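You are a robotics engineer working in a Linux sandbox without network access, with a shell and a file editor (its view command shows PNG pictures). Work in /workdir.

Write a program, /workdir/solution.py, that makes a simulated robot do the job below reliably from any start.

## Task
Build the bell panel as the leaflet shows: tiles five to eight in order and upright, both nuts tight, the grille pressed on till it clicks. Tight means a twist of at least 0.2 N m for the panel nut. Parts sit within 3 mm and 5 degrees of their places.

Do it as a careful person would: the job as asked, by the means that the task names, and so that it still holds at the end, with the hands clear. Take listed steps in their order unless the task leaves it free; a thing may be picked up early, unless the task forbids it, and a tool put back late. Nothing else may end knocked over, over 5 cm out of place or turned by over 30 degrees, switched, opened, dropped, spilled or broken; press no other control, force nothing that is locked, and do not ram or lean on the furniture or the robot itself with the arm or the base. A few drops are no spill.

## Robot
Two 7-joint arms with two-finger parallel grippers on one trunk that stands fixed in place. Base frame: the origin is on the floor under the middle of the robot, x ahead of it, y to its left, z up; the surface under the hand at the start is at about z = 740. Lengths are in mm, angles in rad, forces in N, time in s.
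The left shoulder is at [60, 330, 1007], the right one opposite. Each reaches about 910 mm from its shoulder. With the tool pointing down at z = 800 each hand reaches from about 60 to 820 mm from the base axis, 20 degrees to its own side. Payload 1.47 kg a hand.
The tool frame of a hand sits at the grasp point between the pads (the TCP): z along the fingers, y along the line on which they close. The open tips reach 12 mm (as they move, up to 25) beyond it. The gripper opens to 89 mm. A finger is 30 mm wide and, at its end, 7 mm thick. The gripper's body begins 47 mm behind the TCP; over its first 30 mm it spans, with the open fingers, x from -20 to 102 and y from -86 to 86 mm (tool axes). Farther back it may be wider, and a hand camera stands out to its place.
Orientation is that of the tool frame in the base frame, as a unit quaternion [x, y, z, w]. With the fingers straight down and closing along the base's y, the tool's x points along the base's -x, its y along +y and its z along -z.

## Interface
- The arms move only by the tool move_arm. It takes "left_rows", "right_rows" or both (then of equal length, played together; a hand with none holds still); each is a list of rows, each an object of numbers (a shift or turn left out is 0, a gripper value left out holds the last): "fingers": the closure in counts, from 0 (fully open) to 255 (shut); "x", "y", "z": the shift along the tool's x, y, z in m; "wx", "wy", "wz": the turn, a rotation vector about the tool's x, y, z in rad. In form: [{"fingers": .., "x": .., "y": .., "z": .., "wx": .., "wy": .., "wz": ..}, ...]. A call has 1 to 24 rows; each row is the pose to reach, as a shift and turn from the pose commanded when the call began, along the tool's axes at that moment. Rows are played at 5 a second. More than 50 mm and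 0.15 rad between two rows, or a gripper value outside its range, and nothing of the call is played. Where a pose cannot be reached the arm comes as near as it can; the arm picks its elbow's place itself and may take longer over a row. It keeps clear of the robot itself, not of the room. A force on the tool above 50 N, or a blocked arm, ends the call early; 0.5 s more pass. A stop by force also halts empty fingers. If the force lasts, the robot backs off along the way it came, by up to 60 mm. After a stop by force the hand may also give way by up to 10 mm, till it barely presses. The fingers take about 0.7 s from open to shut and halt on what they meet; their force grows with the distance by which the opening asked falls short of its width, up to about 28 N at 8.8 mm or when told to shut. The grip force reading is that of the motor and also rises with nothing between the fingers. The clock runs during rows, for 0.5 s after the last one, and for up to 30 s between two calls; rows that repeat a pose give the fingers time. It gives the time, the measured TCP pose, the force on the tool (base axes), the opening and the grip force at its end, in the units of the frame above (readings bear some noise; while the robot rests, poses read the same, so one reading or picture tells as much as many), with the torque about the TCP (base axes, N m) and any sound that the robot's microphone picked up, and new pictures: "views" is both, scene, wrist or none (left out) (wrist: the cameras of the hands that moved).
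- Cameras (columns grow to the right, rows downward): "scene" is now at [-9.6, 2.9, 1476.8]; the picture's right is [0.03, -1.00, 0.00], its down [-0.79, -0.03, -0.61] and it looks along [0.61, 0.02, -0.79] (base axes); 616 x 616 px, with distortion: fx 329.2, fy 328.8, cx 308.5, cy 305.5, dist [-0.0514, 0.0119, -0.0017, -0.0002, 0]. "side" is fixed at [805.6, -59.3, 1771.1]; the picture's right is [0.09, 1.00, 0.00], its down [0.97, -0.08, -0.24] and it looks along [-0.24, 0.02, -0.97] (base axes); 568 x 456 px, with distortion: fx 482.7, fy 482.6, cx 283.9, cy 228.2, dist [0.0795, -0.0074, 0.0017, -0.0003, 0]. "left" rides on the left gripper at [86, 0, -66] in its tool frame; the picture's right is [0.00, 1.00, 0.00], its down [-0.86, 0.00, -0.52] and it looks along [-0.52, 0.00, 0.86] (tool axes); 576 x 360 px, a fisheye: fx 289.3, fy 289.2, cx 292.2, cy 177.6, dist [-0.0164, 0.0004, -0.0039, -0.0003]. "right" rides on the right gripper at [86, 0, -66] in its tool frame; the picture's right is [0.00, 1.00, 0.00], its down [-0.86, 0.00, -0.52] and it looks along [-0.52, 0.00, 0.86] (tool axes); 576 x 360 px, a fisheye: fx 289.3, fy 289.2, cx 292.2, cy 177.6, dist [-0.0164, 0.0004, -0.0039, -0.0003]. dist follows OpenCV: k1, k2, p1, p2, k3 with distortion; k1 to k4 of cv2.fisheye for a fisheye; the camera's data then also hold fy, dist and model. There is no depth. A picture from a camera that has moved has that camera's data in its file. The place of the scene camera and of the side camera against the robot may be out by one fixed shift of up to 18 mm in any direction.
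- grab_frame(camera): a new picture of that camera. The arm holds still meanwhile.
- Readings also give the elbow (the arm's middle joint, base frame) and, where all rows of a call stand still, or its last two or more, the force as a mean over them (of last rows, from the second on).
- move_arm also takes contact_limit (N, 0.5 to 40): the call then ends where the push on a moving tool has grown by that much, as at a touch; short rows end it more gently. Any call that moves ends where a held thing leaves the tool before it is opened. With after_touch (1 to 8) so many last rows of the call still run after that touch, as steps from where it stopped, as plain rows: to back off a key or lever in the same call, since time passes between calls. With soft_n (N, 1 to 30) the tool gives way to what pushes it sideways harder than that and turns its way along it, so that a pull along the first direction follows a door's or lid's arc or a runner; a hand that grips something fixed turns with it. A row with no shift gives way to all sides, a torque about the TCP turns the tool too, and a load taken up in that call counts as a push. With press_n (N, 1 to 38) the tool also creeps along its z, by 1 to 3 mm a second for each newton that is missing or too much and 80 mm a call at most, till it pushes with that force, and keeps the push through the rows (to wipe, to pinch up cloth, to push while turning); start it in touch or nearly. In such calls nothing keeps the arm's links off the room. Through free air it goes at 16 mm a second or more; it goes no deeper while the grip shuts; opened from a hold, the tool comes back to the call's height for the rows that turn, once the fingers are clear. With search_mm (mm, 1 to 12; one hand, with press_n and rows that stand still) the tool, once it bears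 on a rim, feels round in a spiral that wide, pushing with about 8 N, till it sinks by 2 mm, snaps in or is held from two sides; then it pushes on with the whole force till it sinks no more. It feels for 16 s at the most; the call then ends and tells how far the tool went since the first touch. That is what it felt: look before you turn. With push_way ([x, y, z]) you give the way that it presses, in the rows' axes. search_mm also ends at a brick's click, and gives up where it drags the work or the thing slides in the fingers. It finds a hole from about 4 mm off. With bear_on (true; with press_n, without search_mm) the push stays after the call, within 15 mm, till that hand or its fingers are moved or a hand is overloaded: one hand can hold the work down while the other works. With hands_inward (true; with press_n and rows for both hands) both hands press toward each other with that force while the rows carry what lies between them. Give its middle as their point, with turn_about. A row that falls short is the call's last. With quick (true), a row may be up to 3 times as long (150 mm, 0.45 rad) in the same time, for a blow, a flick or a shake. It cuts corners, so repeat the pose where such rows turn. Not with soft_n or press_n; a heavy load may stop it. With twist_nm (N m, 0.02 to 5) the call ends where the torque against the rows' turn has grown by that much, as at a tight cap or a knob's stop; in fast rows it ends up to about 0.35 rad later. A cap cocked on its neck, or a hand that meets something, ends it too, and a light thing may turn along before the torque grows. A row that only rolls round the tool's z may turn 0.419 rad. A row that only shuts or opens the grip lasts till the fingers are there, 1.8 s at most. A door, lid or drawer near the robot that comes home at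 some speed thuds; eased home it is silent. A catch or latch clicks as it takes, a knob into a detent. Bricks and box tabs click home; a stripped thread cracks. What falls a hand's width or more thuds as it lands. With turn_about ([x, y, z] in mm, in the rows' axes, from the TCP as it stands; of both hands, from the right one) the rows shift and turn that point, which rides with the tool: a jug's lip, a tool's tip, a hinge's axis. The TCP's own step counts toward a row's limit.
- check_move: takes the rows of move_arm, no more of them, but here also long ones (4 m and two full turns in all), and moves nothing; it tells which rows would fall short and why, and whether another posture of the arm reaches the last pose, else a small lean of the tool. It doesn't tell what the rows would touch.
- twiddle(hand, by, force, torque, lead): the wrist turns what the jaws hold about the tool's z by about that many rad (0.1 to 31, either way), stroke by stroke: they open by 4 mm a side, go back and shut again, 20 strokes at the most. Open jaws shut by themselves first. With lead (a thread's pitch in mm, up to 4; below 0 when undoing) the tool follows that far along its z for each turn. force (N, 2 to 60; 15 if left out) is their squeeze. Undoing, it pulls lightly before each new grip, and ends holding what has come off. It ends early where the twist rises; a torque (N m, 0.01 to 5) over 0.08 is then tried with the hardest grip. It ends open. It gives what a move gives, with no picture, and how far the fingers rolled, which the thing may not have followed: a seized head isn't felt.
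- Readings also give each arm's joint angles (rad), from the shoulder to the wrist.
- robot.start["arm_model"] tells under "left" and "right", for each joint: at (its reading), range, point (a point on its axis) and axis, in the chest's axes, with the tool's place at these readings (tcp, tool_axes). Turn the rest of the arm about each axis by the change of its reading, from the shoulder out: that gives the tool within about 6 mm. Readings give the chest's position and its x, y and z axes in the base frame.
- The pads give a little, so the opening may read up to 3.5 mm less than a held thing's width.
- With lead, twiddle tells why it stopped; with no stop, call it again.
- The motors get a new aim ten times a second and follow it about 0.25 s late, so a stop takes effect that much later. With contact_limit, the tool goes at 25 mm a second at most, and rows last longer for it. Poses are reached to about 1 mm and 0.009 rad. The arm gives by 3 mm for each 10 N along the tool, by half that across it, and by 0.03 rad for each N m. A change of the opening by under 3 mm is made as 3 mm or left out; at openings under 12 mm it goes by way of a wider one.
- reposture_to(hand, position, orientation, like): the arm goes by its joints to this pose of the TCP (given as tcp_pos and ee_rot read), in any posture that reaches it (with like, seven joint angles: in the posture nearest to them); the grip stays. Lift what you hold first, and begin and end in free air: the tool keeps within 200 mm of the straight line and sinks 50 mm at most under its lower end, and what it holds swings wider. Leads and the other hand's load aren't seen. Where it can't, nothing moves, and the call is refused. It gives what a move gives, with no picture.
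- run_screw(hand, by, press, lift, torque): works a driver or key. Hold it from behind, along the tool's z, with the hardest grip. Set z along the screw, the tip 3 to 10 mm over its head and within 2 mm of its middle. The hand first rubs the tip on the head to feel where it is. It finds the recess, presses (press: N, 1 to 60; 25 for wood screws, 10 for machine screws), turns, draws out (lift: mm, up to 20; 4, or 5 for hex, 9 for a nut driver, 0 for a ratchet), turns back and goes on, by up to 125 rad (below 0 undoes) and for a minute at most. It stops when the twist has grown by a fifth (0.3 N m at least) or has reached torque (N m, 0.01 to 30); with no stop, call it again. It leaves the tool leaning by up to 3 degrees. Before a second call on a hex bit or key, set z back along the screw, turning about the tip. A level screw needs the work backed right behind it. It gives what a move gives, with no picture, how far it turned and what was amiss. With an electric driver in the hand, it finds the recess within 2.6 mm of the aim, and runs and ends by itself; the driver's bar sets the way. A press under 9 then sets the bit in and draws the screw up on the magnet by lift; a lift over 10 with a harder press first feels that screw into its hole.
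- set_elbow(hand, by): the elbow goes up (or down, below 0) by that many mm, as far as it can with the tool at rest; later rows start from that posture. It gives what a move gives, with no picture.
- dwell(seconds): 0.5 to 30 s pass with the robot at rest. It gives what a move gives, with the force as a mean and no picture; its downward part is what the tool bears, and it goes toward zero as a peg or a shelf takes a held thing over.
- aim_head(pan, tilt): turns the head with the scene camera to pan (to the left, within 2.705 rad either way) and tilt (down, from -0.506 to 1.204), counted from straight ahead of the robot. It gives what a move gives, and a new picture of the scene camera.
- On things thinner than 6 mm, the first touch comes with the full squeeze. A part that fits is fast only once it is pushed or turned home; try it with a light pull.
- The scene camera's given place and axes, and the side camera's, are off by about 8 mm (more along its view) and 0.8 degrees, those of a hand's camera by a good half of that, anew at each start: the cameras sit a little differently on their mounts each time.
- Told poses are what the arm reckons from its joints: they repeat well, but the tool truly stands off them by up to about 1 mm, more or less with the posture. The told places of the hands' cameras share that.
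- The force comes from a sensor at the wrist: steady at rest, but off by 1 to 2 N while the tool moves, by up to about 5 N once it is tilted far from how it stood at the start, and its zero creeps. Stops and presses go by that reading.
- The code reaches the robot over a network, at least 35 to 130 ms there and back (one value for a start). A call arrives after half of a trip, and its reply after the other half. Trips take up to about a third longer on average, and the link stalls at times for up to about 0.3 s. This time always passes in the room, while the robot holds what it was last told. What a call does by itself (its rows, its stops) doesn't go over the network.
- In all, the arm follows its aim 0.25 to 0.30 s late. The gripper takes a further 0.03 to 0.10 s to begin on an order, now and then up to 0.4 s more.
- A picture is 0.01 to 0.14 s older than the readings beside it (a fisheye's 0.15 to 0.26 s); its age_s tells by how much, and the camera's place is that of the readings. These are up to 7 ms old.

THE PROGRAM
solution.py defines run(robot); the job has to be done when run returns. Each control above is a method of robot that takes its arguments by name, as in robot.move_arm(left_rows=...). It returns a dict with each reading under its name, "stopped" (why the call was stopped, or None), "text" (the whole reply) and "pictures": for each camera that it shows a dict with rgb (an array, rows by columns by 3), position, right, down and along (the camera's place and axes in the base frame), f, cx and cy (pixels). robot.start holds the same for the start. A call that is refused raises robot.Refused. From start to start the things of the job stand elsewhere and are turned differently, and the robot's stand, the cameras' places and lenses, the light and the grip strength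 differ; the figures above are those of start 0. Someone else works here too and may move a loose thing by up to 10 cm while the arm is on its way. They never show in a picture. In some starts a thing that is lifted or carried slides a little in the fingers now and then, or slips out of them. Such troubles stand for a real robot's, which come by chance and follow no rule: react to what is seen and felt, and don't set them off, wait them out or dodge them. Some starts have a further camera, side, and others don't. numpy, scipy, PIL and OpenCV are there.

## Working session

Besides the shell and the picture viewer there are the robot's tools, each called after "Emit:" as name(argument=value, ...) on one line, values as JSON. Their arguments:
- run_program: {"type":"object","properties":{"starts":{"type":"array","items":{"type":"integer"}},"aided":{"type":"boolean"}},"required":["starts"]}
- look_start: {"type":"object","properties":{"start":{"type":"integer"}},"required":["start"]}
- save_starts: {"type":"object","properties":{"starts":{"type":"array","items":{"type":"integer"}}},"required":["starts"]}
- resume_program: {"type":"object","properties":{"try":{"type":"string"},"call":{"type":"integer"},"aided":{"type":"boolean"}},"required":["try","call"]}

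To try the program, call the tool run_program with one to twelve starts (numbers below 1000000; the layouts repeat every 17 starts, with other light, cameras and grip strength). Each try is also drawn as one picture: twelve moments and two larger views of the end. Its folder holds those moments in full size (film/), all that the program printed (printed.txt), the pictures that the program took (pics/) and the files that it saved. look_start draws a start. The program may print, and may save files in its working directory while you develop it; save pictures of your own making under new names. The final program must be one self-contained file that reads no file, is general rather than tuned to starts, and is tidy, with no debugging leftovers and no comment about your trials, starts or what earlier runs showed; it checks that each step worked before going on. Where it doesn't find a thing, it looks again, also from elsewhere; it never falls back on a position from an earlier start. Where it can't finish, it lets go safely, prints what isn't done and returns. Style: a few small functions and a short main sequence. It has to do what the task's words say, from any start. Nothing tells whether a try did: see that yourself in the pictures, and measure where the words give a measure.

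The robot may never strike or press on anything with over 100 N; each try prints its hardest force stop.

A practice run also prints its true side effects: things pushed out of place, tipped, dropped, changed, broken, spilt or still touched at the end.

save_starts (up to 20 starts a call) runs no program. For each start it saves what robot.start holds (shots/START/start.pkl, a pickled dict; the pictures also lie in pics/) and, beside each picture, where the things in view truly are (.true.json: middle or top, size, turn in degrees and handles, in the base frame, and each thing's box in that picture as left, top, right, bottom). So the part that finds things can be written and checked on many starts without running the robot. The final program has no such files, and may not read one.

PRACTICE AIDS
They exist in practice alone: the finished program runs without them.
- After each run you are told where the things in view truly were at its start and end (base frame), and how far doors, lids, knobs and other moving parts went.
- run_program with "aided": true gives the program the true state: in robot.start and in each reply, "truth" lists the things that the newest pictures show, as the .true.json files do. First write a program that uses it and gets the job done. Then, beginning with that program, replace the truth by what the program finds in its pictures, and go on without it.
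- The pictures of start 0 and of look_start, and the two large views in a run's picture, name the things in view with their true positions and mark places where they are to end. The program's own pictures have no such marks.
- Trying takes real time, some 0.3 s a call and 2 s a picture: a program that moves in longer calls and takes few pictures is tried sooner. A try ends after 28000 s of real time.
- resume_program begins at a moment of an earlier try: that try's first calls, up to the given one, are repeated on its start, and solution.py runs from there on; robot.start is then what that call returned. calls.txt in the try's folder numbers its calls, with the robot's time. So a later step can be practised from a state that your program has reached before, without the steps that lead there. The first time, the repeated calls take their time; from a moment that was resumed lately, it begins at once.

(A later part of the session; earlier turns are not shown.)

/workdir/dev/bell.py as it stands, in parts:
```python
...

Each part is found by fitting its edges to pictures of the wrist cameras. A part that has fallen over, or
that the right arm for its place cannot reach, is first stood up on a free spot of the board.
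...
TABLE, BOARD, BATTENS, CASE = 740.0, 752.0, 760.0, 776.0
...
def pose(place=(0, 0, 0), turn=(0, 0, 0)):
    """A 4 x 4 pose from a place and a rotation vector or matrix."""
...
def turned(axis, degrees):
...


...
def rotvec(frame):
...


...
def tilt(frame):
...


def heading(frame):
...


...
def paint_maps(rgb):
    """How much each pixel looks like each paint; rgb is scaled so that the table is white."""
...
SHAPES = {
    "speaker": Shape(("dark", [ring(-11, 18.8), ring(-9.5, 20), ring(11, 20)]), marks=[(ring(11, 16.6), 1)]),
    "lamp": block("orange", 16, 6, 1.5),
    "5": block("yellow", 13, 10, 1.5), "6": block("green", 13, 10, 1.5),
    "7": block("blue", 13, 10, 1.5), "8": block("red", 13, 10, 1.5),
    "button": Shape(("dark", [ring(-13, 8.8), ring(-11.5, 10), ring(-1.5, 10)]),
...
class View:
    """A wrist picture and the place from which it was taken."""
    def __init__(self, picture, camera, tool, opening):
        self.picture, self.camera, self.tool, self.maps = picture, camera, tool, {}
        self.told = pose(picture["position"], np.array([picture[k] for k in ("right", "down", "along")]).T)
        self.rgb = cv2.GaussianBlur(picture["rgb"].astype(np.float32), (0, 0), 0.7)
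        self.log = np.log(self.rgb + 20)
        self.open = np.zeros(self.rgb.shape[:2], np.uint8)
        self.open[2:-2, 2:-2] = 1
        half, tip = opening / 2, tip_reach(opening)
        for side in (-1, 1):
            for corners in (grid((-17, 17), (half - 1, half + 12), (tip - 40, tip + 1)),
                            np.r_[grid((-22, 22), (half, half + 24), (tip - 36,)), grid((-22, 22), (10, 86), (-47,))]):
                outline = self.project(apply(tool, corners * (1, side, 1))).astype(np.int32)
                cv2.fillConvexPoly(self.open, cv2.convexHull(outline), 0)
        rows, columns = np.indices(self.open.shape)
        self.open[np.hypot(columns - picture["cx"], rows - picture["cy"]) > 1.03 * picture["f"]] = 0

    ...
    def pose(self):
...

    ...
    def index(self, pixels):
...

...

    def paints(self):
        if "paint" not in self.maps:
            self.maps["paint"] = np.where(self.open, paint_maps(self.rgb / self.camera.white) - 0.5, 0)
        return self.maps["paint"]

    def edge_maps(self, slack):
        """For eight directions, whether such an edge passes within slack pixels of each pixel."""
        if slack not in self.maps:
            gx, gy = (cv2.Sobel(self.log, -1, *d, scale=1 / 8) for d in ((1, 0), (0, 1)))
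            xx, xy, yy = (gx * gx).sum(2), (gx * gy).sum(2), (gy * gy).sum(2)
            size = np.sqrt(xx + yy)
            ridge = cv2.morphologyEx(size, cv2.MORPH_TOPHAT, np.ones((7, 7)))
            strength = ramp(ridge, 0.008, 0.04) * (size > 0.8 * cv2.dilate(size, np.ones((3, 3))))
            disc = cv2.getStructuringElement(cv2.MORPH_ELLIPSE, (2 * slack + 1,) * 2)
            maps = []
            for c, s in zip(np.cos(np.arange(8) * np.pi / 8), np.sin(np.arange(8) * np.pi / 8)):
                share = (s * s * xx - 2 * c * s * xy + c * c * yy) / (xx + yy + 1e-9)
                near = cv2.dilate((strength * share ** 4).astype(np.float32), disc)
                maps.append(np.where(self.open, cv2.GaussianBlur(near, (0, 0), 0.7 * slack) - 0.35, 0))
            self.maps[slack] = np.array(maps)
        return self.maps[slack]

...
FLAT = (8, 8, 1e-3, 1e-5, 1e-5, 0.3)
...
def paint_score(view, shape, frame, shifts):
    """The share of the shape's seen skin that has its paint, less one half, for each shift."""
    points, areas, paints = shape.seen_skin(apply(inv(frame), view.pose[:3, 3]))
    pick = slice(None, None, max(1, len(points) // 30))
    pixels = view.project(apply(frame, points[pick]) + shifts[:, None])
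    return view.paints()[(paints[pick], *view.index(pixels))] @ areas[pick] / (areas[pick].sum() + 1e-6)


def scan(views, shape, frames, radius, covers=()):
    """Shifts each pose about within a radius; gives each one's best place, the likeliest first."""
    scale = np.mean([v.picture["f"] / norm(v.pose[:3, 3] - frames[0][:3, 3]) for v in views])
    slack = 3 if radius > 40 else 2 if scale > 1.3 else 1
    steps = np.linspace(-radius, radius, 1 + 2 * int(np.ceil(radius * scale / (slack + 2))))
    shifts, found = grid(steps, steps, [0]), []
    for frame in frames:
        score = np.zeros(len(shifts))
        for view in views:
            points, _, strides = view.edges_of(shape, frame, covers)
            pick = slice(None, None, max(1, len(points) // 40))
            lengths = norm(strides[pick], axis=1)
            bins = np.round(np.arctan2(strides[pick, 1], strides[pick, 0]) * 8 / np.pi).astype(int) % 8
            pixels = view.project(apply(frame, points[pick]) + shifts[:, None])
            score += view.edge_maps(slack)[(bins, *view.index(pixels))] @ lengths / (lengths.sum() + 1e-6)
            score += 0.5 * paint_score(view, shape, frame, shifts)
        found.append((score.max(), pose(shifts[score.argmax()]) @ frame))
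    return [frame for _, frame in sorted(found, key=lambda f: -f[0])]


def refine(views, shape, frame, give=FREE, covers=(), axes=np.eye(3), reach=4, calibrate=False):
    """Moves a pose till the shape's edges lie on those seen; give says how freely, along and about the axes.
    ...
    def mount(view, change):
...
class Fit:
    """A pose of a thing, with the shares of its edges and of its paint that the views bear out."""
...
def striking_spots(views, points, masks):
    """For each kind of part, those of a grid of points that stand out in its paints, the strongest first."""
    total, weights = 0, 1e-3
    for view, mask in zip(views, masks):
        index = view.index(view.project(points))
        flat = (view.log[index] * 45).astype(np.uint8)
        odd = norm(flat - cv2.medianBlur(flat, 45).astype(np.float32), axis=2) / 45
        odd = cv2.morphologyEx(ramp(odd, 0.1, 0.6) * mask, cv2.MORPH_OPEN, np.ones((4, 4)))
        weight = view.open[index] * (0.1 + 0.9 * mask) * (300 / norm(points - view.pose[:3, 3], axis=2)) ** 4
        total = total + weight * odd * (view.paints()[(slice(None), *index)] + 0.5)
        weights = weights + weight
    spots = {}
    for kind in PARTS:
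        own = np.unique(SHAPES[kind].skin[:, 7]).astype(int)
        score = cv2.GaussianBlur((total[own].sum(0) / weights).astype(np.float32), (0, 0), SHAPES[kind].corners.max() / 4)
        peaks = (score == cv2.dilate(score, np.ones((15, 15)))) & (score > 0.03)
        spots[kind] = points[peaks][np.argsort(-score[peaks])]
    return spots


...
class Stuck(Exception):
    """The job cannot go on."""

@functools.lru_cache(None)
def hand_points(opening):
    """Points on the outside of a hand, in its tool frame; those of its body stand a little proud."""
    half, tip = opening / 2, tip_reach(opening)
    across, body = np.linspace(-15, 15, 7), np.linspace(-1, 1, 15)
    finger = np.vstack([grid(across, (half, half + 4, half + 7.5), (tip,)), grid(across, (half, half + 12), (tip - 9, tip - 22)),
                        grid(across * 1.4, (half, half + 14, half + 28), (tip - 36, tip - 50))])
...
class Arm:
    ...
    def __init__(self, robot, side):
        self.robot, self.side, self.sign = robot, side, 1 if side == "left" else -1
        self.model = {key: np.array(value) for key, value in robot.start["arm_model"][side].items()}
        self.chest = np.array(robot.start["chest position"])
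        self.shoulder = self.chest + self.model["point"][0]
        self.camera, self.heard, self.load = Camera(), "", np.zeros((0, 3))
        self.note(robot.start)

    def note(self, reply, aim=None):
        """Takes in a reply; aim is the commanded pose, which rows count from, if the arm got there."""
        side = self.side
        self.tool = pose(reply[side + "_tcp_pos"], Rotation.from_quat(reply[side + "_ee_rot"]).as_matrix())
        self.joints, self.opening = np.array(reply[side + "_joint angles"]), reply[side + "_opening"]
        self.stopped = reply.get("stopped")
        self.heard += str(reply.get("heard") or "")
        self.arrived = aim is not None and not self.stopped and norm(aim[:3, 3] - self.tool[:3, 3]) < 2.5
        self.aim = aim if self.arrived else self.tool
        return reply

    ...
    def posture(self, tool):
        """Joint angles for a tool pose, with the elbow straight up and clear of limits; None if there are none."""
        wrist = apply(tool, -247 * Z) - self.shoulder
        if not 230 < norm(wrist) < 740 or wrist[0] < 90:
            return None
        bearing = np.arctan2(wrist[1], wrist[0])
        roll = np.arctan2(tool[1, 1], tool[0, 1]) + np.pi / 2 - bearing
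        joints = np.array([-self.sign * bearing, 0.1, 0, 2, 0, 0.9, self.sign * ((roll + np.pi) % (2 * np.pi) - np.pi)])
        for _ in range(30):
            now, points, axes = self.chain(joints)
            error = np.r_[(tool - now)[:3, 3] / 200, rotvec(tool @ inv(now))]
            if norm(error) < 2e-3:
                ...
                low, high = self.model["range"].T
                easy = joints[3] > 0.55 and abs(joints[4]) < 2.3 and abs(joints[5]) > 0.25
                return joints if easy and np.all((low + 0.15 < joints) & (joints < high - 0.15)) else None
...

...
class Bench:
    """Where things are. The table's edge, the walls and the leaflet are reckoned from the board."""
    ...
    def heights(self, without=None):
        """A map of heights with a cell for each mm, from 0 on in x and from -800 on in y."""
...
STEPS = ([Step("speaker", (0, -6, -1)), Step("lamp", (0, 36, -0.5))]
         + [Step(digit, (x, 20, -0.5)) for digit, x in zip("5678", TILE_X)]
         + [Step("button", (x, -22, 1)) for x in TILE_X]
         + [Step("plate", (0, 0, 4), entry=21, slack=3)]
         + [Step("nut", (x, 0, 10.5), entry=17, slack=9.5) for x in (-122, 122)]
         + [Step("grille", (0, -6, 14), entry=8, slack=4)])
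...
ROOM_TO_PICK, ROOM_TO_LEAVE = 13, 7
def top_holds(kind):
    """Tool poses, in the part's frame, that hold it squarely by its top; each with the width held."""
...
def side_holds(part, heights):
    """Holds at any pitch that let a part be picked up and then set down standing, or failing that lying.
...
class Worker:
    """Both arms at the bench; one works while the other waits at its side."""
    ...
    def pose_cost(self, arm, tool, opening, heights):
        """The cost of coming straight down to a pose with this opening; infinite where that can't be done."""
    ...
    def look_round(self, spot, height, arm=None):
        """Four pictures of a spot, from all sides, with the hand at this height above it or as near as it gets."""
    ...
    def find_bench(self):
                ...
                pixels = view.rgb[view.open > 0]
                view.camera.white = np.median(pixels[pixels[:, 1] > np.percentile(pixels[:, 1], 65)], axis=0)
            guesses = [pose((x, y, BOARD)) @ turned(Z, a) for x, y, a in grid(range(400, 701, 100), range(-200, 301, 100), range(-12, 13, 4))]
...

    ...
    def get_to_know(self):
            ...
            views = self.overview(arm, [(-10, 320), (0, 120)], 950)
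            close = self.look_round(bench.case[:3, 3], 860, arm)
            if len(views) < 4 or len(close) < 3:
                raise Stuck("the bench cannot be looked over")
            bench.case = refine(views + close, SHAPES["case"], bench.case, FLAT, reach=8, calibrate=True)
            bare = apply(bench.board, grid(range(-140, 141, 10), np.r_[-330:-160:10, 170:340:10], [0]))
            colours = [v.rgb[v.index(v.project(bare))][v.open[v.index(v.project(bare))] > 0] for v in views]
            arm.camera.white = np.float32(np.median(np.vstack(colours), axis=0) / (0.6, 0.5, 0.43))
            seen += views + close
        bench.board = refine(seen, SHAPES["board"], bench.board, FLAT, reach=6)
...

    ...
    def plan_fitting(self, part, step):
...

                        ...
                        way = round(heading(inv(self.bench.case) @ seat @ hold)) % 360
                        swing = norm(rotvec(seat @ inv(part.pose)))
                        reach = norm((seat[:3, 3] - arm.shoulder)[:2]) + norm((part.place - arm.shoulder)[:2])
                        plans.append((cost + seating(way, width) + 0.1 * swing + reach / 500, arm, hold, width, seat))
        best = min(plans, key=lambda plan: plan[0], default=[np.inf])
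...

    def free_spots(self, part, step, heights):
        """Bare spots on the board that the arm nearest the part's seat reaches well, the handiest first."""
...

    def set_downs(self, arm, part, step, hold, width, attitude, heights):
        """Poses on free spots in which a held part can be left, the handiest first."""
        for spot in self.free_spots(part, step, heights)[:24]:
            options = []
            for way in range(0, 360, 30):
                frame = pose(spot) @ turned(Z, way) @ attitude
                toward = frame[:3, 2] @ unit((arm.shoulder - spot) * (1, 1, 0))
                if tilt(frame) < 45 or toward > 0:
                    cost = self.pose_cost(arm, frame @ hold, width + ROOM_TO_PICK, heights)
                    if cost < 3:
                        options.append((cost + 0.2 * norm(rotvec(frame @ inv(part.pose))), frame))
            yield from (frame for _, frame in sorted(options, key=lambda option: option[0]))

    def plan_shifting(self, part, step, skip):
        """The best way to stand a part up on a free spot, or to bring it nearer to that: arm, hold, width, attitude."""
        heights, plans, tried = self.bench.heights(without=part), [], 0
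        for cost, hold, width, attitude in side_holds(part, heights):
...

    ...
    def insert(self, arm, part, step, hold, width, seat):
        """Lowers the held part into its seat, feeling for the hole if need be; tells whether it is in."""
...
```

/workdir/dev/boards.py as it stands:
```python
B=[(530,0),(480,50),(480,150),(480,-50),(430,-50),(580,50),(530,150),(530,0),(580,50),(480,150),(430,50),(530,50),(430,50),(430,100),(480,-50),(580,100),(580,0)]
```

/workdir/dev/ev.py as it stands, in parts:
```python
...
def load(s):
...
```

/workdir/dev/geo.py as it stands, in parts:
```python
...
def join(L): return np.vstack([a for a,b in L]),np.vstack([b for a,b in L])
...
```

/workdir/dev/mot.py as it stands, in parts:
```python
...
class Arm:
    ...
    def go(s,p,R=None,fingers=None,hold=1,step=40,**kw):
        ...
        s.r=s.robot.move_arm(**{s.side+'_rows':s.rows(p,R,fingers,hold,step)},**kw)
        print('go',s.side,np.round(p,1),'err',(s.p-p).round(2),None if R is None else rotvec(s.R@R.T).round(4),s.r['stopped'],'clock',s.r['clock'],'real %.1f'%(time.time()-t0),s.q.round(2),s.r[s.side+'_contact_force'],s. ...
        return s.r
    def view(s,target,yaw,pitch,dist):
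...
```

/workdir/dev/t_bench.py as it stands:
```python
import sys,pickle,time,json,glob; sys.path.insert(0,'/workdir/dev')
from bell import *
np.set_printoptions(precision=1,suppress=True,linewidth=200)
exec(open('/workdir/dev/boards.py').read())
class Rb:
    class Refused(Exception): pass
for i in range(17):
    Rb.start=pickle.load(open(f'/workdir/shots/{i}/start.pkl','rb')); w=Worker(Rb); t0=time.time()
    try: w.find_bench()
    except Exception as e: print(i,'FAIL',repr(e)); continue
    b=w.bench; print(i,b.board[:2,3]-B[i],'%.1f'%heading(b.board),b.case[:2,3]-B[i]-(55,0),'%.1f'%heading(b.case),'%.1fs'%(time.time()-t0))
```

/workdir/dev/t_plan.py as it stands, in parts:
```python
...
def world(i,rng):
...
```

```bash
cd /workdir && ls runs/012_start0/pics | head; head -c 1200 runs/012_start0/calls.txt; echo; tail -3 runs/012_start0/calls.txt; cat runs/012_start0/pics/*right.json | head -c 900; echo; sed -n 1,40p dev/ev.py; sed -n 1,60p dev/t1.py
```

```text
197_right.json
197_right.png
200_right.json
200_right.png
203_right.json
203_right.png
205_right.json
205_right.png
206_right.json
206_right.png
1 2.0 s reposture_to
2 4.2 s reposture_to
3 5.8 s move_arm
4 7.4 s move_arm
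5 9.0 s move_arm
6 10.2 s move_arm
7 12.3 s reposture_to
8 14.4 s move_arm
9 16.4 s move_arm
10 18.0 s move_arm
11 19.2 s move_arm
12 21.5 s reposture_to
13 23.1 s move_arm
14 25.5 s move_arm
15 27.1 s move_arm
16 28.3 s move_arm
17 34.8 s reposture_to
18 36.0 s move_arm
19 37.9 s move_arm
20 39.5 s move_arm
21 40.6 s move_arm
22 46.1 s reposture_to
23 51.9 s reposture_to
24 53.5 s move_arm
25 55.1 s move_arm
26 56.7 s move_arm
27 57.9 s move_arm
28 62.7 s reposture_to
29 63.9 s move_arm
30 65.8 s move_arm
31 67.3 s move_arm
32 68.5 s move_arm
33 70.6 s reposture_to
34 72.2 s move_arm
35 73.9 s move_arm
36 75.7 s move_arm
37 76.9 s move_arm
38 82.5 s reposture_to
39 83.7 s move_arm
40 86.0 s move_arm
41 87.8 s move_arm
42 88.9 s move_arm
43 93.8 s reposture_to
44 95.4 s move_arm
45 97.0 s move_arm
46 98.6 s move_arm
47 99.8 s move_arm
48 104.9 s reposture_to
49 106.1 s move_arm
50 108.0 s move_arm
51 109.6 s move_arm
52 110.8 s move_arm
53 115.4 s reposture_to
54 117.2 s move_arm
55 118.8 s move_arm
56 120.7 s move_arm
57 122.0 s move_arm
58 126.7 s reposture_to
59 128.0 s move_arm
60 130.0 s move_arm
61 13
171 629.0 s move_arm
172 630.0 s move_arm
173 631.9 s move_arm
{"position": [639.0, 190.8, 929.3], "right": [0.7659, -0.6428, 0.0128], "down": [-0.5537, -0.6492, 0.5215], "along": [-0.3269, -0.4065, -0.8532], "f": 289.3, "cx": 292.2, "cy": 177.6, "fy": 289.2, "dist": [-0.0164, 0.0004, -0.0039, -0.0003], "model": "fisheye", "age_s": 0.207}{"position": [520.1, -293.2, 845.5], "right": [-0.9999, -0.0084, -0.0073], "down": [-0.0109, 0.8561, 0.5168], "along": [0.002, 0.5168, -0.8561], "f": 289.3, "cx": 292.2, "cy": 177.6, "fy": 289.2, "dist": [-0.0164, 0.0004, -0.0039, -0.0003], "model": "fisheye", "age_s": 0.234}{"position": [519.6, -294.2, 927.2], "right": [-1.0, 0.0008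, -0.0005], "down": [0.0005, 0.8558, 0.5173], "along": [0.0009, 0.5173, -0.8558], "f": 289.3, "cx": 292.2, "cy": 177.6, "fy": 289.2, "dist": [-0.0164, 0.0004, -0.0039, -0.0003], "model": "fisheye", "age_s": 0.205}{"position": [491.7, -0.3, 889.2], "right": [-0.0007, 1.0, 0.0068], "down":
import sys,pickle,time; sys.path.insert(0,'/workdir/dev')
from vis import *
np.set_printoptions(precision=2,suppress=True,linewidth=200)
KIND={'door speaker':'speaker','panel lamp':'lamp','flat five tile':'5','flat six tile':'6','flat seven tile':'7','flat eight tile':'8','bell button':'button','panel nut':'nut','speaker grille':'grille','bell face plate':'plate','bell panel case':'case','brown work board':'board'}
def draw(views,items,out,half=None,zoom=2,cols=4):
    ims=[]
    for v in views:
        im=cv2.resize(v.picture['rgb'][:,:,::-1],None,fx=zoom,fy=zoom,interpolation=cv2.INTER_CUBIC)
        im[cv2.resize(v.open,None,fx=zoom,fy=zoom,interpolation=0)==0,0]=120
        for k,f in items:
            for u in v.edges_of(SHAPES[k],f)[1]: cv2.circle(im,tuple(((u+.5)*zoom-.5).round().astype(int).tolist()),1,(255,0,255),-1)
        if half:
            u=v.project(items[0][1][None,:3,3])[0]*zoom; im=cv2.getRectSubPix(im,(2*half*zoom,)*2,tuple(map(float,u)))
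        ims.append(im[::-1,::-1])
    while len(ims)%cols: ims.append(ims[0]*0)
    im=np.vstack([np.hstack(ims[i:i+cols]) for i in range(0,len(ims),cols)])
    if out: cv2.imwrite(out,im)
    return im
def load(s):
    d=pickle.load(open(f'/workdir/runs/006_start{s}/log.pkl','rb')); cams={'left':Camera(),'right':Camera()}; groups=[]
    for e in d['log']:
        v=View(e['pic'],cams[e['side']],pose(e['p'],e['R']),e['opening']); v.truth=e['truth']
        if not groups or groups[-1][0] is not e['tag'] and groups[-1][0]!=e['tag'] or groups[-1][1]!=e['side']: groups.append((e['tag'],e['side'],[]))
        groups[-1][2].append(v)
    c=[t for t in d['T'] if 'plate' in t['name']][0]['centre']; case=pose((c[0]+150,c[1],RIM))@turned(Z,-90)
    for side in cams:
        vs=[g[2] for g in groups if g[1]==side and g[0]=='survey'][0]
        near=sorted([g for g in groups if g[1]==side and g[0]!='survey'],key=lambda g:np.linalg.norm(g[0]['centre']-case[:3,3]))
        f=refine(vs+near[0][2]+near[1][2],SHAPES['case'],case,FLAT,(8,6,4,3,2,1.5,1.5),calibrate=True)
        P=apply(case,grid(np.r_[-330:-160:10,160:330:10],np.arange(-200,90,10),[-24]))
        px=np.vstack([v.rgb[v.index(v.project(P))][v.open[v.index(v.project(P))]>0] for v in vs])
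        cams[side].white=np.float32(np.median(px,0)/(0.6,0.5,0.43))
        if __name__=='__main__': print(s,side,(f-case)[:2,3],rotvec(f@np.linalg.inv(case))[2]*57.3,cams[side].mount[:3,3],rotvec(cams[side].mount)*1000,Fit(vs,'case',f).edges)
    return d,groups,case
if __name__=='__main__':
    for s in map(int,sys.argv[1:]):
        d,groups,case=load(s); rows=[]
        for t,side,vs in groups:
            if t=='survey': continue
            k=KIND[t['name']]; T=vs[-1].truth; T=T['things'] if isinstance(T,dict) else T
import sys,json,pickle; sys.path.insert(0,'/workdir/dev')
from mot import *
import builtins
LOG=open('log.txt','w')
builtins_print=builtins.print
def pr(*a): builtins_print(*a,file=LOG,flush=True)
builtins.print=pr
def counts(w): return int(np.clip(np.interp(w,[0,8.1,18.9,36.8,54.1,72,88.8],[255,230,200,150,100,50,0]),0,255))
def tip(w): return np.interp(w,[0,26,37,51,68,89],[24.9,25.2,24.4,22.9,19.4,12.1])
def truth(robot):
    T=robot.start['truth']; T=T['things'] if isinstance(T,dict) else T
    return list({(t['name'],tuple(t['centre'])):t for t in T}.values())
def pick(A,c,top,yaw,w,depth=6.5,z=860):
    A.jump([c[0],c[1],z],down(yaw))
    zz=top-depth+tip(w)
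    A.go([c[0],c[1],top+35],down(yaw),fingers=counts(w+14),hold=3)
    A.go([c[0],c[1],zz],down(yaw),contact_limit=4,step=5,views='wrist')
    A.go(A.p,None,fingers=255,hold=3)
    A.go([c[0],c[1],z],down(yaw),views='wrist')
    return zz
def insert(A,c,yaw,rimz,w,z=860):
    A.jump([c[0],c[1],z],down(yaw))
    A.go([c[0],c[1],rimz+4],down(yaw),hold=2,views='wrist')
    r=A.go([c[0],c[1],rimz-22],down(yaw),contact_limit=4,step=4)
    print('  SUNK',rimz-A.p[2])
    if rimz-A.p[2]<4:
        A.r=r=A.robot.move_arm(**{A.side+'_rows':[dict(z=0.)]*4},press_n=8,search_mm=4)
        print(r['text']); print('  SUNK',rimz-A.p[2],A.p-[c[0],c[1],0])
    A.go(A.p,None,fingers=counts(w+8),hold=3)
    A.go([c[0],c[1],z],down(yaw),views='wrist')
```

```bash
cd /workdir && python3 - <<'EOF'
s=open('dev/bell.py').read()
def rep(a,b,n=1):
    global s
    assert s.count(a)==n,(s.count(a),a)
    s=s.replace(a,b)
# memory
rep("""        self.rgb = cv2.GaussianBlur(picture["rgb"].astype(np.float32), (0, 0), 0.7)
        self.log = np.log(self.rgb + 20)
        self.open = np.zeros(self.rgb.shape[:2], np.uint8)
""","""        self.rgb = cv2.GaussianBlur(picture["rgb"], (0, 0), 0.7)
        self.log = np.log(cv2.GaussianBlur(picture["rgb"].astype(np.float32), (0, 0), 0.7) + 20)
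        self.open = np.zeros(self.rgb.shape[:2], np.uint8)
""")
rep("""            self.maps["paint"] = np.where(self.open, paint_maps(self.rgb / self.camera.white) - 0.5, 0)
""","""            self.maps["paint"] = np.int8(100 * self.open * (paint_maps(self.rgb / self.camera.white) - 0.5))
""")
rep('''    def paints(self):
''','''    def paints(self):
        """For each paint, how much each pixel looks like it, from -50 to 50."""
''')
rep("""                maps.append(np.where(self.open, cv2.GaussianBlur(near, (0, 0), 0.7 * slack) - 0.35, 0))
""","""                maps.append(np.int8(100 * self.open * (cv2.GaussianBlur(near, (0, 0), 0.7 * slack) - 0.35)))
""")
rep("""@ areas[pick] / (areas[pick].sum() + 1e-6)
""","""@ areas[pick] / (100 * areas[pick].sum() + 1e-6)
""")
rep("""@ lengths / (lengths.sum() + 1e-6)
""","""@ lengths / (100 * lengths.sum() + 1e-6)
""")
rep("(view.paints()[(slice(None), *index)] + 0.5)","(view.paints()[(slice(None), *index)] / 100 + 0.5)")
rep("view.camera.white = np.median(pixels[pixels[:, 1] > np.percentile(pixels[:, 1], 65)], axis=0)","view.camera.white = np.float32(np.median(pixels[pixels[:, 1] >= np.percentile(pixels[:, 1], 65)], axis=0))")
# calibration
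rep("""            close = self.look_round(bench.case[:3, 3], 860, arm)
            if len(views) < 4 or len(close) < 3:
                raise Stuck("the bench cannot be looked over")
            bench.case = refine(views + close, SHAPES["case"], bench.case, FLAT, reach=8, calibrate=True)
""","""            close = self.look_round(bench.case[:3, 3], 860, arm)
            if len(views) < 4 or len(close) < 3:
                raise Stuck("the bench cannot be looked over")
            case = scan(views, SHAPES["case"], [bench.case @ turned(Z, a) for a in range(-3, 4)], 16)[0]
            for group in (views, views + close, views + close):
                case = refine(group, SHAPES["case"], case, FLAT, reach=8 if group is views else 6, calibrate=True)
            bench.case = case
""")
rep("""            @functools.lru_cache(None)
            def seating(way, width):
                hold = next(h for h, w in top_holds(part.kind) if w == width)
                return self.pose_cost(arm, self.bench.case @ step.seat @ turned(Z, way - heading(hold)) @ hold, width + ROOM_TO_LEAVE, heights)

""","""            seating = {}
""")
rep("""                        swing = norm(""","""                        if (way, width) not in seating:
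                            seating[way, width] = self.pose_cost(arm, seat @ hold, width + ROOM_TO_LEAVE, heights)
                        swing = norm(""")
rep("seating(way, width) + 0.1","seating[way, width] + 0.1")
open('dev/bell.py','w').write(s)
EOF
cat > /tmp/d.py <<'EOF'
import sys; sys.path.insert(0,'/workdir/dev')
from t_plan import *
w=world(12,np.random.default_rng(12)); w.bench.loose=[p for p in w.bench.loose if tilt(p.pose)>50]; part=w.bench.loose[0]; step=STEPS[9]
for n in range(2):
    H=w.bench.heights(without=part); print(part.pose)
    for cost,hold,width,att in side_holds(part,H):
        print('%.1f'%cost,int(180-tilt(part.pose@hold)),width,int(tilt(att)),hold[:3,3],['%.1f'%w.pose_cost(a,part.pose@hold,width+13,H) for a in w.arms]) if tilt(att)<45 else 0
    arm,hold,width,att=w.plan_shifting(part,step,0)
    f=next(w.set_downs(arm,part,step,hold,width,att,H)); part.pose=f; part.place=f[:3,3]
EOF
export OMP_NUM_THREADS=1 OPENBLAS_NUM_THREADS=1; python3 /tmp/d.py; python3 dev/t_plan.py 0
```

```text
[[  0.  -0.  -1. 230.]
 [ -0.  -1.   0. 378.]
 [ -1.   0.  -0. 750.]
 [  0.   0.   0.   1.]]
0.0 60 16.0 5 [-23.  -0.  19.] ['inf', 'inf']
0.4 60 16.0 11 [-23.  -0.  19.] ['inf', 'inf']
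-0.3 65 16.0 0 [-21.  -0.  20.] ['inf', 'inf']
-0.3 65 16.0 5 [-22.  -0.  18.] ['inf', 'inf']
0.1 65 16.0 11 [-22.  -0.  18.] ['inf', 'inf']
-0.6 20 20.0 11 [-23.  -0.   5.] ['inf', 'inf']
[[ -0.  -0.  -1. 310.]
 [  0.  -1.   0. 267.]
 [ -1.   0.   0. 762.]
 [  0.   0.   0.   1.]]
-0.4 45 16.0 5 [-21.   0.  21.] ['inf', 'inf']
-0.0 45 16.0 11 [-21.   0.  21.] ['inf', 'inf']
-0.6 50 16.0 5 [-20.   0.  20.] ['inf', 'inf']
-0.2 50 16.0 11 [-20.   0.  20.] ['inf', 'inf']
-1.1 55 16.0 0 [-19.   0.  21.] ['inf', 'inf']
-0.7 55 16.0 5 [-19.   0.  21.] ['inf', 'inf']
-0.3 55 16.0 11 [-19.   0.  21.] ['inf', 'inf']
-1.3 60 16.0 0 [-17.   0.  21.] ['inf', 'inf']
-0.9 60 16.0 5 [-17.   0.  21.] ['inf', 'inf']
-0.4 60 16.0 11 [-17.   0.  21.] ['inf', 'inf']
-1.1 65 16.0 0 [-17.   0.  22.] ['inf', 'inf']
-0.7 65 16.0 5 [-17.   0.  22.] ['inf', 'inf']
-0.2 65 16.0 11 [-17.   0.  22.] ['inf', 'inf']
0.2 65 20.0 11 [-16.   0.  11.] ['inf', 'inf']
-0.1 20 20.0 11 [-20.   0.   9.] ['inf', 'inf']
-0.9 15 20.0 5 [-19.   0.   9.] ['inf', 'inf']
-0.7 15 20.0 11 [-19.   0.   9.] ['inf', 'inf']
0.1 10 20.0 5 [-21.   0.  12.] ['inf', 'inf']
-0.7 10 20.0 11 [-21.   0.   6.] ['inf', 'inf']
0.0 5 20.0 11 [-23.   0.   8.] ['inf', 'inf']
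0 OK 4s speaker R; lamp R; 5 L; 6 L; 7 R; 8 L; button L; button L; button L; button(T90) l[15>69,w20,T5] L; plate L; nut R; nut R; grille R
```

```bash
cd /workdir && python3 - <<'EOF'
s=open('dev/bell.py').read()
def rep(a,b,n=1):
    global s
    assert s.count(a)==n,(s.count(a),a)
    s=s.replace(a,b)
a=s.index("    def set_downs("); b=s.index("    def plan_shifting(")
s=s[:a]+'''    def set_downs(self, arm, part, step, hold, width, attitude, heights):
        """Poses on free spots in which a held part can be left, and stood up if it lies; the handiest first."""
        lying = tilt(attitude) > 45
        if lying:
            holds = side_holds(Fit([], part.kind, pose((500, 0, BOARD)) @ attitude), 0 * heights + BOARD)
            holds = sorted((h for h in holds if tilt(h[3]) < 45), key=lambda h: h[0])[:10]
        for spot in self.free_spots(part, step, heights)[:24]:
            frames = [pose(spot) @ turned(Z, way) @ attitude for way in range(0, 360, 30)]
            costs = [self.pose_cost(arm, frame @ hold, width + ROOM_TO_PICK, heights)
                     + 0.2 * norm(rotvec(frame @ inv(part.pose))) for frame in frames]
            for frame in (frames[i] for i in np.argsort(costs) if costs[i] < 3.5):
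                if not lying or any(self.pose_cost(a, frame @ h, w + ROOM_TO_PICK, heights) < 2
                                    for a in self.arms for _, h, w, _ in holds):
                    yield frame

'''+s[b:]
rep("easy = joints[3] > 0.55 and abs(joints[4]) < 2.3 and abs(joints[5]) > 0.25","easy = joints[3] > 0.55 and abs(joints[4]) < 2.3 and abs(joints[5]) > 0.15")
open('dev/bell.py','w').write(s)
EOF
cat > dev/harness.py <<'EOF'
"""Development wrapper: logs calls, estimates against truth, and saves state and views."""
import os,sys,pickle,time,shutil,traceback,importlib.util,resource
os.environ['OMP_NUM_THREADS']=os.environ['OPENBLAS_NUM_THREADS']='1'
import numpy as np, cv2
cv2.setNumThreads(1)
shutil.copy('/workdir/dev/bell.py','bell_used.py')
spec=importlib.util.spec_from_file_location('bell','bell_used.py'); b=importlib.util.module_from_spec(spec); sys.modules['bell']=b; spec.loader.exec_module(b)
np.set_printoptions(precision=1,suppress=True,linewidth=200)
LOG=open('log.txt','w')
def pr(*a): print(*a,file=LOG,flush=True)
KIND={'door speaker':'speaker','panel lamp':'lamp','flat five tile':'5','flat six tile':'6','flat seven tile':'7','flat eight tile':'8','bell button':'button','panel nut':'nut','speaker grille':'grille','bell face plate':'plate','bell panel case':'case','brown work board':'board'}
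class S: n=0; clock=0; truth={}; views=0; press=None; depth=0
def take_truth(r):
    T=r.get('truth')
    if T:
        T=T['things'] if isinstance(T,dict) else T
        S.truth=[t for t in T if t['name'] in KIND]
def vs_truth(kind,frame):
    c=[t for t in S.truth if KIND[t['name']]==kind and 'centre' in t]
    if not c: return ''
    t=min(c,key=lambda t:np.linalg.norm(frame[:3,3]-t['centre']))
    return 'err %s true T%d y%d'%(frame[:3,3]-t['centre'],t['tilt'],t['yaw'])
def fp(f): return '%s T%.0f y%.0f'%(f[:3,3],b.tilt(f),b.heading(f))
def show(v):
    if isinstance(v,np.ndarray): return fp(v) if v.shape==(4,4) else str(v) if v.size<8 else 'arr'
    if isinstance(v,b.Fit): return '<%s %s e%.2f p%.2f %s>'%(v.kind,fp(v.pose),v.edges,v.paint,vs_truth(v.kind,v.pose))
    if isinstance(v,b.Arm): return v.side
    if isinstance(v,b.Step): return 'step-'+v.kind
    if isinstance(v,b.View): return 'v%d'%v.number
    if isinstance(v,(list,tuple)): return '('+', '.join(map(show,v[:6]))+(' ..%d'%len(v) if len(v)>6 else '')+')'
    if isinstance(v,float): return '%.2f'%v
    return str(v)[:40]
class Robot:
    def __init__(s,r): s.r=r; s.start=r.start; s.Refused=r.Refused; take_truth(r.start)
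    def __getattr__(s,name):
        def call(**k):
            S.n+=1
            try: r=getattr(s.r,name)(**k)
            except s.r.Refused as e: pr('  '*S.depth+'#%d %s REFUSED %s'%(S.n,name,str(e)[:200])); raise
            S.clock=r.get('clock',S.clock); take_truth(r)
            side=k.get('hand') or ('left' if 'left_rows' in k else 'right')
            odd={x:v for x,v in r.items() if not x.startswith(('left_','right_','chest','head')) and x not in('text','pictures','truth','clock','stopped') and v}
            key=str({x:v for x,v in odd.items() if 'hardest' in x})
            if key==S.press: odd={x:v for x,v in odd.items() if 'hardest' not in x}
            S.press=key
            opts={x:v for x,v in k.items() if x in('contact_limit','press_n','search_mm','by','torque','twist_nm','soft_n')}
            if side+'_tcp_pos' in r:
                pr('  '*S.depth+'.%d t%.0f %s %s %s o%.1f F%s j7 %.1f j3 %.1f'%(S.n,S.clock,name[:4],side[0],np.array(r[side+'_tcp_pos']),r[side+'_opening'],np.array(r[side+'_contact_force']),r[side+'_joint angles'][6],r[side+'_joint angles'][2]),opts or '',('STOP '+r['stopped'][:150]) if r.get('stopped') else '',('ODD %s'%odd) if odd else '')
            return r
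        return call
def wrap(cls,name,quiet=False):
    f=getattr(cls,name,None)
    if f is None: return
    def g(*a,**k):
        args=a[1:] if isinstance(cls,type) else a
        if not quiet: pr('  '*S.depth+'> %s %s'%(name,show(args)))
        S.depth+=1; t0=time.process_time()
        try: r=f(*a,**k)
        finally: S.depth-=1
        dt=time.process_time()-t0
        pr('  '*S.depth+'< %s %s %s%s'%(name,show(args) if quiet else '',show(r),' cpu%.0f'%dt if dt>2 else ''))
        return r
    setattr(cls,name,g)
os.makedirs('views',exist_ok=True)
init=b.View.__init__
def view_init(s,picture,camera,tool,opening):
    init(s,picture,camera,tool,opening); s.number=S.views; S.views+=1
    p=dict(picture); p['rgb']=cv2.imencode('.png',picture['rgb'])[1]
    pickle.dump(dict(pic=p,tool=tool,opening=opening,truth=S.truth,call=S.n,side=[a.side for a in S.worker.arms if a.camera is camera][0]),open('views/%03d.pkl'%s.number,'wb'))
b.View.__init__=view_init
def save_state(name):
    w=S.worker
    pickle.dump(dict(call=S.n,bench=dict(board=w.bench.board,case=w.bench.case,plate=w.bench.plate,loose=[(p.kind,p.pose) for p in w.bench.loose],fitted=[b.STEPS.index(s) for s in w.bench.fitted]),cams={a.side:(a.camera.mount,a.camera.white) for a in w.arms},waiting=w.waiting,start={k:v for k,v in S.start.items() if k in('arm_model','chest position')}),open('state_%s.pkl'%name,'wb'))
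def load_state(w,d):
    B=d['bench']; w.bench=b.Bench(B['board'],B['case']); w.bench.plate=B['plate']; w.bench.loose=[b.Fit([],k,p) for k,p in B['loose']]; w.bench.fitted=[b.STEPS[i] for i in B['fitted']]
    for a in w.arms: a.camera.mount,a.camera.white=d['cams'][a.side]
    w.waiting=d['waiting']
winit=b.Worker.__init__
def worker_init(s,robot): winit(s,robot); S.worker=s
b.Worker.__init__=worker_init
do=b.Worker.do
def do2(s,step):
    save_state('%02d'%b.STEPS.index(step)); pr('=== step %d %s at call %d, clock %.0f, real %.0f, cpu %.0f, rss %d'%(b.STEPS.index(step),step.kind,S.n,S.clock,time.time()-S.t0,time.process_time(),resource.getrusage(0).ru_maxrss/1e3)); return do(s,step)
b.Worker.do=do2
know=b.Worker.get_to_know
def know2(s):
    know(s); pr('case',fp(s.bench.case),vs_truth('case',s.bench.case),'board',fp(s.bench.board),'plate',fp(s.bench.plate))
    for a in s.arms: pr(a.side,a.camera.mount[:3,3],b.rotvec(a.camera.mount)*1000,a.camera.white)
    for p in s.bench.loose: pr('  ',show(p))
b.Worker.get_to_know=know2
def instrument(loud,quiet):
    for n in loud.split(): wrap(b.Worker,n)
    for n in quiet.split(): wrap(b.Worker,n,True)
exec(open('/workdir/dev/wrapped.py').read())
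def run(robot,state=None,last=None):
    S.t0=time.time()
    if state:
        d=pickle.load(open(state,'rb')); S.n=d['call']; robot.start.update({k:v for k,v in d['start'].items() if k not in robot.start})
        b.Worker.find_bench=lambda s:load_state(s,d); b.Worker.get_to_know=lambda s:None
    if last is not None or state:
        def do3(s,step):
            if step not in s.bench.fitted and (last is None or b.STEPS.index(step)<=last): do2(s,step)
        b.Worker.do=do3
    S.start=robot.start
    try: b.run(Robot(robot))
    except Exception: pr(traceback.format_exc()); print('CRASH',traceback.format_exc()[-300:])
    pr('=== end at call %d, clock %.0f, real %.0f, cpu %.0f, fitted %d'%(S.n,S.clock,time.time()-S.t0,time.process_time(),len(S.worker.bench.fitted) if S.worker.bench else -1))
EOF
cat > dev/wrapped.py <<'EOF'
instrument('inspect search pick set_down insert tighten press_home lose','look_round plan_fitting plan_shifting aim_at seated find_plate take_stock right_way_up')
wrap(b,'digit_match',True)
EOF
cat > solution.py <<'EOF'
import sys; sys.path.insert(0,'/workdir/dev')
import harness
def run(robot): harness.run(robot, last=10)
EOF
export OMP_NUM_THREADS=1 OPENBLAS_NUM_THREADS=1; python3 dev/t_plan.py 12 2; python3 dev/t_bench.py | head -5
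```

```text
12 OK 9s speaker R; lamp R; 5 L; 6 L; 7 l[10>10,w20,T0] L 2s; 8 L; button L; button L; button L; button(T103) l[20>33,w20,T89] l[15>68,w20,T5] L 4s; plate L; nut L; nut R; grille R
2 OK 11s speaker(T26) r[10>17,w40,T0] L; lamp R; 5(T90) l[25>65,w20,T0] L; 6(T90) l[20>20,w20,T90] l[30>60,w20,T0] L 4s; 7 L; 8 l[0>0,w26,T0] R; button L; button L; button L; button L; plate L; nut L; nut R; grille R
0 [-0.4  4.2] 0.1 [-1.9  1.5] -89.9 1.1s
1 [-5.3  1.4] 0.1 [-5.5  3.4] -90.0 1.1s
2 [-6.9  1.6] 0.2 [-3.9 -0.1] -90.3 0.9s
3 [-3.4  1.1] -0.5 [-2.4  1.2] -89.8 1.2s
4 [-1.6 -2.8] 0.4 [ 0.7 -5.2] -89.8 1.2s
```

Emit:
run_program(starts=[17,19,21], aided=true)

```text
start 17: the program ran to its end; ended at 733 s after 368 calls; force stops 0; side effects: none; picture: runs/013_start17/film.png
truly, at the start (base frame, mm): door speaker middle [629.0, -231.0, 763.0], turned 46.0 degrees; panel lamp middle [634.0, -379.0, 752.0], turned 165.0 degrees; flat five tile middle [383.0, 343.0, 763.0], turned 142.0 degrees; bell button middle [526.0, 277.0, 765.0], turned -151.0 degrees; flat six tile middle [497.0, 212.0, 763.0], turned 34.0 degrees; bell button middle [458.0, 303.0, 765.0], turned -175.0 degrees; flat seven tile middle [672.0, -8.0, 763.0], turned 57.0 degrees; bell button middle [427.0, 382.0, 750.0], turned 178.0 degrees; flat eight tile middle [446.0, 166.0, 763.0], turned 83.0 degrees; bell button middle [646.0, 239.0, 765.0], turned 13.0 degrees; bell face plate middle [435.0, 0.0, 768.0], turned -90.0 degrees; panel nut middle [428.0, -250.0, 758.0], turned 131.0 degrees; panel nut middle [481.0, -343.0, 758.0], turned -72.0 degrees; speaker grille middle [519.0, -206.0, 758.0], turned 178.0 degrees; brown work board middle [530.0,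 0.0, 750.0], turned -90.0 degrees; bell panel case middle [585.0, 0.0, 774.0], turned -90.0 degrees
truly, at the end (base frame, mm): door speaker middle [580.0, 0.0, 775.0], turned 46.0 degrees; panel lamp middle [621.0, 0.0, 775.0], turned 90.0 degrees; flat five tile middle [606.0, 89.0, 775.0], turned -90.0 degrees; bell button middle [526.0, 277.0, 765.0], turned -151.0 degrees; flat six tile middle [605.0, 52.0, 775.0], turned -90.0 degrees; bell button middle [458.0, 303.0, 765.0], turned -175.0 degrees; flat seven tile middle [605.0, -52.0, 775.0], turned -91.0 degrees; bell button middle [564.0, 90.0, 777.0], turned -164.0 degrees; flat eight tile middle [605.0, -91.0, 775.0], turned -90.0 degrees; bell button middle [646.0, 239.0, 765.0], turned 12.0 degrees; bell face plate middle [435.0, 0.0, 768.0], turned -90.0 degrees; panel nut middle [428.0, -250.0, 758.0], turned 131.0 degrees; panel nut middle [481.0, -343.0, 758.0], turned -72.0 degrees; speaker grille middle [519.0, -206.0, 758.0], turned 178.0 degrees; letter box door of flat 8 middle [392.0, -596.0, 1007.0], turned to 0.0 degrees (shut 0.0, open 88.0); letter box door of flat 6 middle [392.0, -596.0, 1132.0], turned to 0.0 degrees (shut 0.0, open 88.0)
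truly, parts that move: letter box door of flat 8 turns from 0 (shut) to 88 (open) degrees: 0 at the start, 0 to 0 on the way, 0 at the end; letter box door of flat 6 turns from 0 (shut) to 88 (open) degrees: 0 at the start, 0 to 0 on the way, 0 at the end; letter flap of flat 8 turns from 0 (shut) to 80 (open) degrees: -0 at the start, -0 to -0 on the way, -0 at the end; letter box lock of flat 7 turns from 0 (shut) to 90 (open) degrees: 0 at the start, 0 to 0 on the way, 0 at the end; letter box door of flat 7 turns from 0 (shut) to 88 (open) degrees: 0 at the start, 0 to 0 on the way, 0 at the end; letter box lock of flat 8 turns from 0 (shut) to 90 (open) degrees: 0 at the start, 0 to 0 on the way, 0 at the end
Not done: no hand can get hold of it

start 19: the program ran to its end; ended at 674 s after 340 calls; force stops 0; side effects: none; picture: runs/013_start19/film.png
truly, at the start (base frame, mm): door speaker middle [652.0, -132.0, 758.0], turned 79.0 degrees; panel lamp middle [576.0, -195.0, 763.0], turned -56.0 degrees; flat five tile middle [319.0, 526.0, 753.0], turned -124.0 degrees; bell button middle [490.0, 419.0, 765.0], turned 33.0 degrees; flat six tile middle [672.0, 491.0, 753.0], turned -20.0 degrees; bell button middle [606.0, 381.0, 765.0], turned -9.0 degrees; flat seven tile middle [582.0, 336.0, 763.0], turned 134.0 degrees; bell button middle [516.0, 462.0, 765.0], turned 51.0 degrees; flat eight tile middle [614.0, 242.0, 763.0], turned -85.0 degrees; bell button middle [343.0, 352.0, 765.0], turned 119.0 degrees; bell face plate middle [385.0, 150.0, 768.0], turned -90.0 degrees; panel nut middle [466.0, -135.0, 758.0], turned -80.0 degrees; panel nut middle [438.0, -197.0, 758.0], turned 95.0 degrees; speaker grille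 middle [324.0, -168.0, 758.0], turned -103.0 degrees; brown work board middle [480.0, 150.0, 750.0], turned -90.0 degrees; bell panel case middle [535.0, 150.0, 774.0], turned -90.0 degrees
truly, at the end (base frame, mm): door speaker middle [530.0, 150.0, 775.0], turned 53.0 degrees; panel lamp middle [571.0, 150.0, 775.0], turned -90.0 degrees; flat five tile middle [555.0, 240.0, 775.0], turned -90.0 degrees; bell button middle [490.0, 419.0, 765.0], turned 33.0 degrees; flat six tile middle [555.0, 202.0, 775.0], turned -90.0 degrees; bell button middle [606.0, 382.0, 765.0], turned -16.0 degrees; flat seven tile middle [555.0, 98.0, 775.0], turned -90.0 degrees; bell button middle [516.0, 462.0, 765.0], turned 51.0 degrees; flat eight tile middle [556.0, 60.0, 775.0], turned -90.0 degrees; bell button middle [343.0, 352.0, 765.0], turned 119.0 degrees; bell face plate middle [385.0, 150.0, 768.0], turned -90.0 degrees; panel nut middle [466.0, -135.0, 758.0], turned -80.0 degrees; panel nut middle [438.0, -197.0, 758.0], turned 95.0 degrees; speaker grille middle [324.0, -168.0, 758.0], turned -103.0 degrees; letter box door of flat 8 middle [342.0, -446.0, 1007.0], turned to 0.0 degrees (shut 0.0, open 88.0); letter flap of flat 8 middle [342.0, -446.0, 1040.0], turned to -0.0 degrees (shut 0.0, open 80.0)
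truly, parts that move: letter box door of flat 8 turns from 0 (shut) to 88 (open) degrees: 0 at the start, 0 to 0 on the way, 0 at the end; letter box door of flat 6 turns from 0 (shut) to 88 (open) degrees: 0 at the start, 0 to 0 on the way, 0 at the end; letter flap of flat 8 turns from 0 (shut) to 80 (open) degrees: -0 at the start, -0 to -0 on the way, -0 at the end; letter box lock of flat 7 turns from 0 (shut) to 90 (open) degrees: 0 at the start, 0 to 0 on the way, 0 at the end; letter box door of flat 7 turns from 0 (shut) to 88 (open) degrees: 0 at the start, 0 to 0 on the way, 0 at the end; letter flap of flat 6 turns from 0 (shut) to 80 (open) degrees: -0 at the start, -0 to -0 on the way, -0 at the end
Not done: no hand can get hold of it

start 21: the program ran to its end; ended at 673 s after 340 calls; force stops 0; side effects: none; picture: runs/013_start21/film.png
truly, at the start (base frame, mm): door speaker middle [549.0, -276.0, 763.0], turned -143.0 degrees; panel lamp middle [461.0, -416.0, 746.0], turned -179.0 degrees; flat five tile middle [473.0, 122.0, 763.0], turned 140.0 degrees; bell button middle [391.0, 310.0, 753.0], turned 10.0 degrees; flat six tile middle [286.0, 154.0, 763.0], turned -8.0 degrees; bell button middle [511.0, 222.0, 765.0], turned 59.0 degrees; flat seven tile middle [245.0, 176.0, 750.0], turned -75.0 degrees; bell button middle [285.0, 287.0, 765.0], turned 0.0 degrees; flat eight tile middle [494.0, 324.0, 750.0], turned -164.0 degrees; bell button middle [572.0, 38.0, 765.0], turned 112.0 degrees; bell face plate middle [335.0, -50.0, 768.0], turned -90.0 degrees; panel nut middle [604.0, -119.0, 753.0], turned 91.0 degrees; panel nut middle [490.0, -226.0, 758.0], turned -122.0 degrees; speaker grille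 middle [323.0, -311.0, 758.0], turned 0.0 degrees; bell panel case middle [485.0, -50.0, 774.0], turned -90.0 degrees; brown work board middle [430.0, -50.0, 750.0], turned -90.0 degrees
truly, at the end (base frame, mm): door speaker middle [479.0, -49.0, 775.0], turned -145.0 degrees; panel lamp middle [521.0, -50.0, 775.0], turned 90.0 degrees; flat five tile middle [505.0, 39.0, 775.0], turned -90.0 degrees; bell button middle [391.0, 310.0, 753.0], turned 10.0 degrees; flat six tile middle [505.0, 2.0, 775.0], turned -90.0 degrees; bell button middle [511.0, 222.0, 765.0], turned 59.0 degrees; flat seven tile middle [505.0, -103.0, 775.0], turned -90.0 degrees; bell button middle [285.0, 287.0, 765.0], turned 0.0 degrees; flat eight tile middle [505.0, -141.0, 775.0], turned -90.0 degrees; bell button middle [463.0, 40.0, 777.0], turned 105.0 degrees; bell face plate middle [335.0, -50.0, 768.0], turned -90.0 degrees; panel nut middle [604.0, -119.0, 753.0], turned 91.0 degrees; panel nut middle [490.0, -226.0, 758.0], turned -122.0 degrees; speaker grille middle [323.0, -311.0, 758.0], turned 0.0 degrees; letter box door of flat 8 middle [292.0, -646.0, 1007.0], turned to 0.0 degrees (shut 0.0, open 88.0); letter flap of flat 8 middle [292.0, -646.0, 1040.0], turned to -0.0 degrees (shut 0.0, open 80.0)
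truly, parts that move: letter box door of flat 8 turns from 0 (shut) to 88 (open) degrees: 0 at the start, 0 to 0 on the way, 0 at the end; letter box door of flat 6 turns from 0 (shut) to 88 (open) degrees: 0 at the start, 0 to 0 on the way, 0 at the end; letter flap of flat 8 turns from 0 (shut) to 80 (open) degrees: -0 at the start, -0 to -0 on the way, -0 at the end; letter box door of flat 7 turns from 0 (shut) to 88 (open) degrees: 0 at the start, 0 to 0 on the way, 0 at the end; letter box lock of flat 7 turns from 0 (shut) to 90 (open) degrees: 0 at the start, 0 to 0 on the way, 0 at the end
Not done: no hand can get hold of it
```

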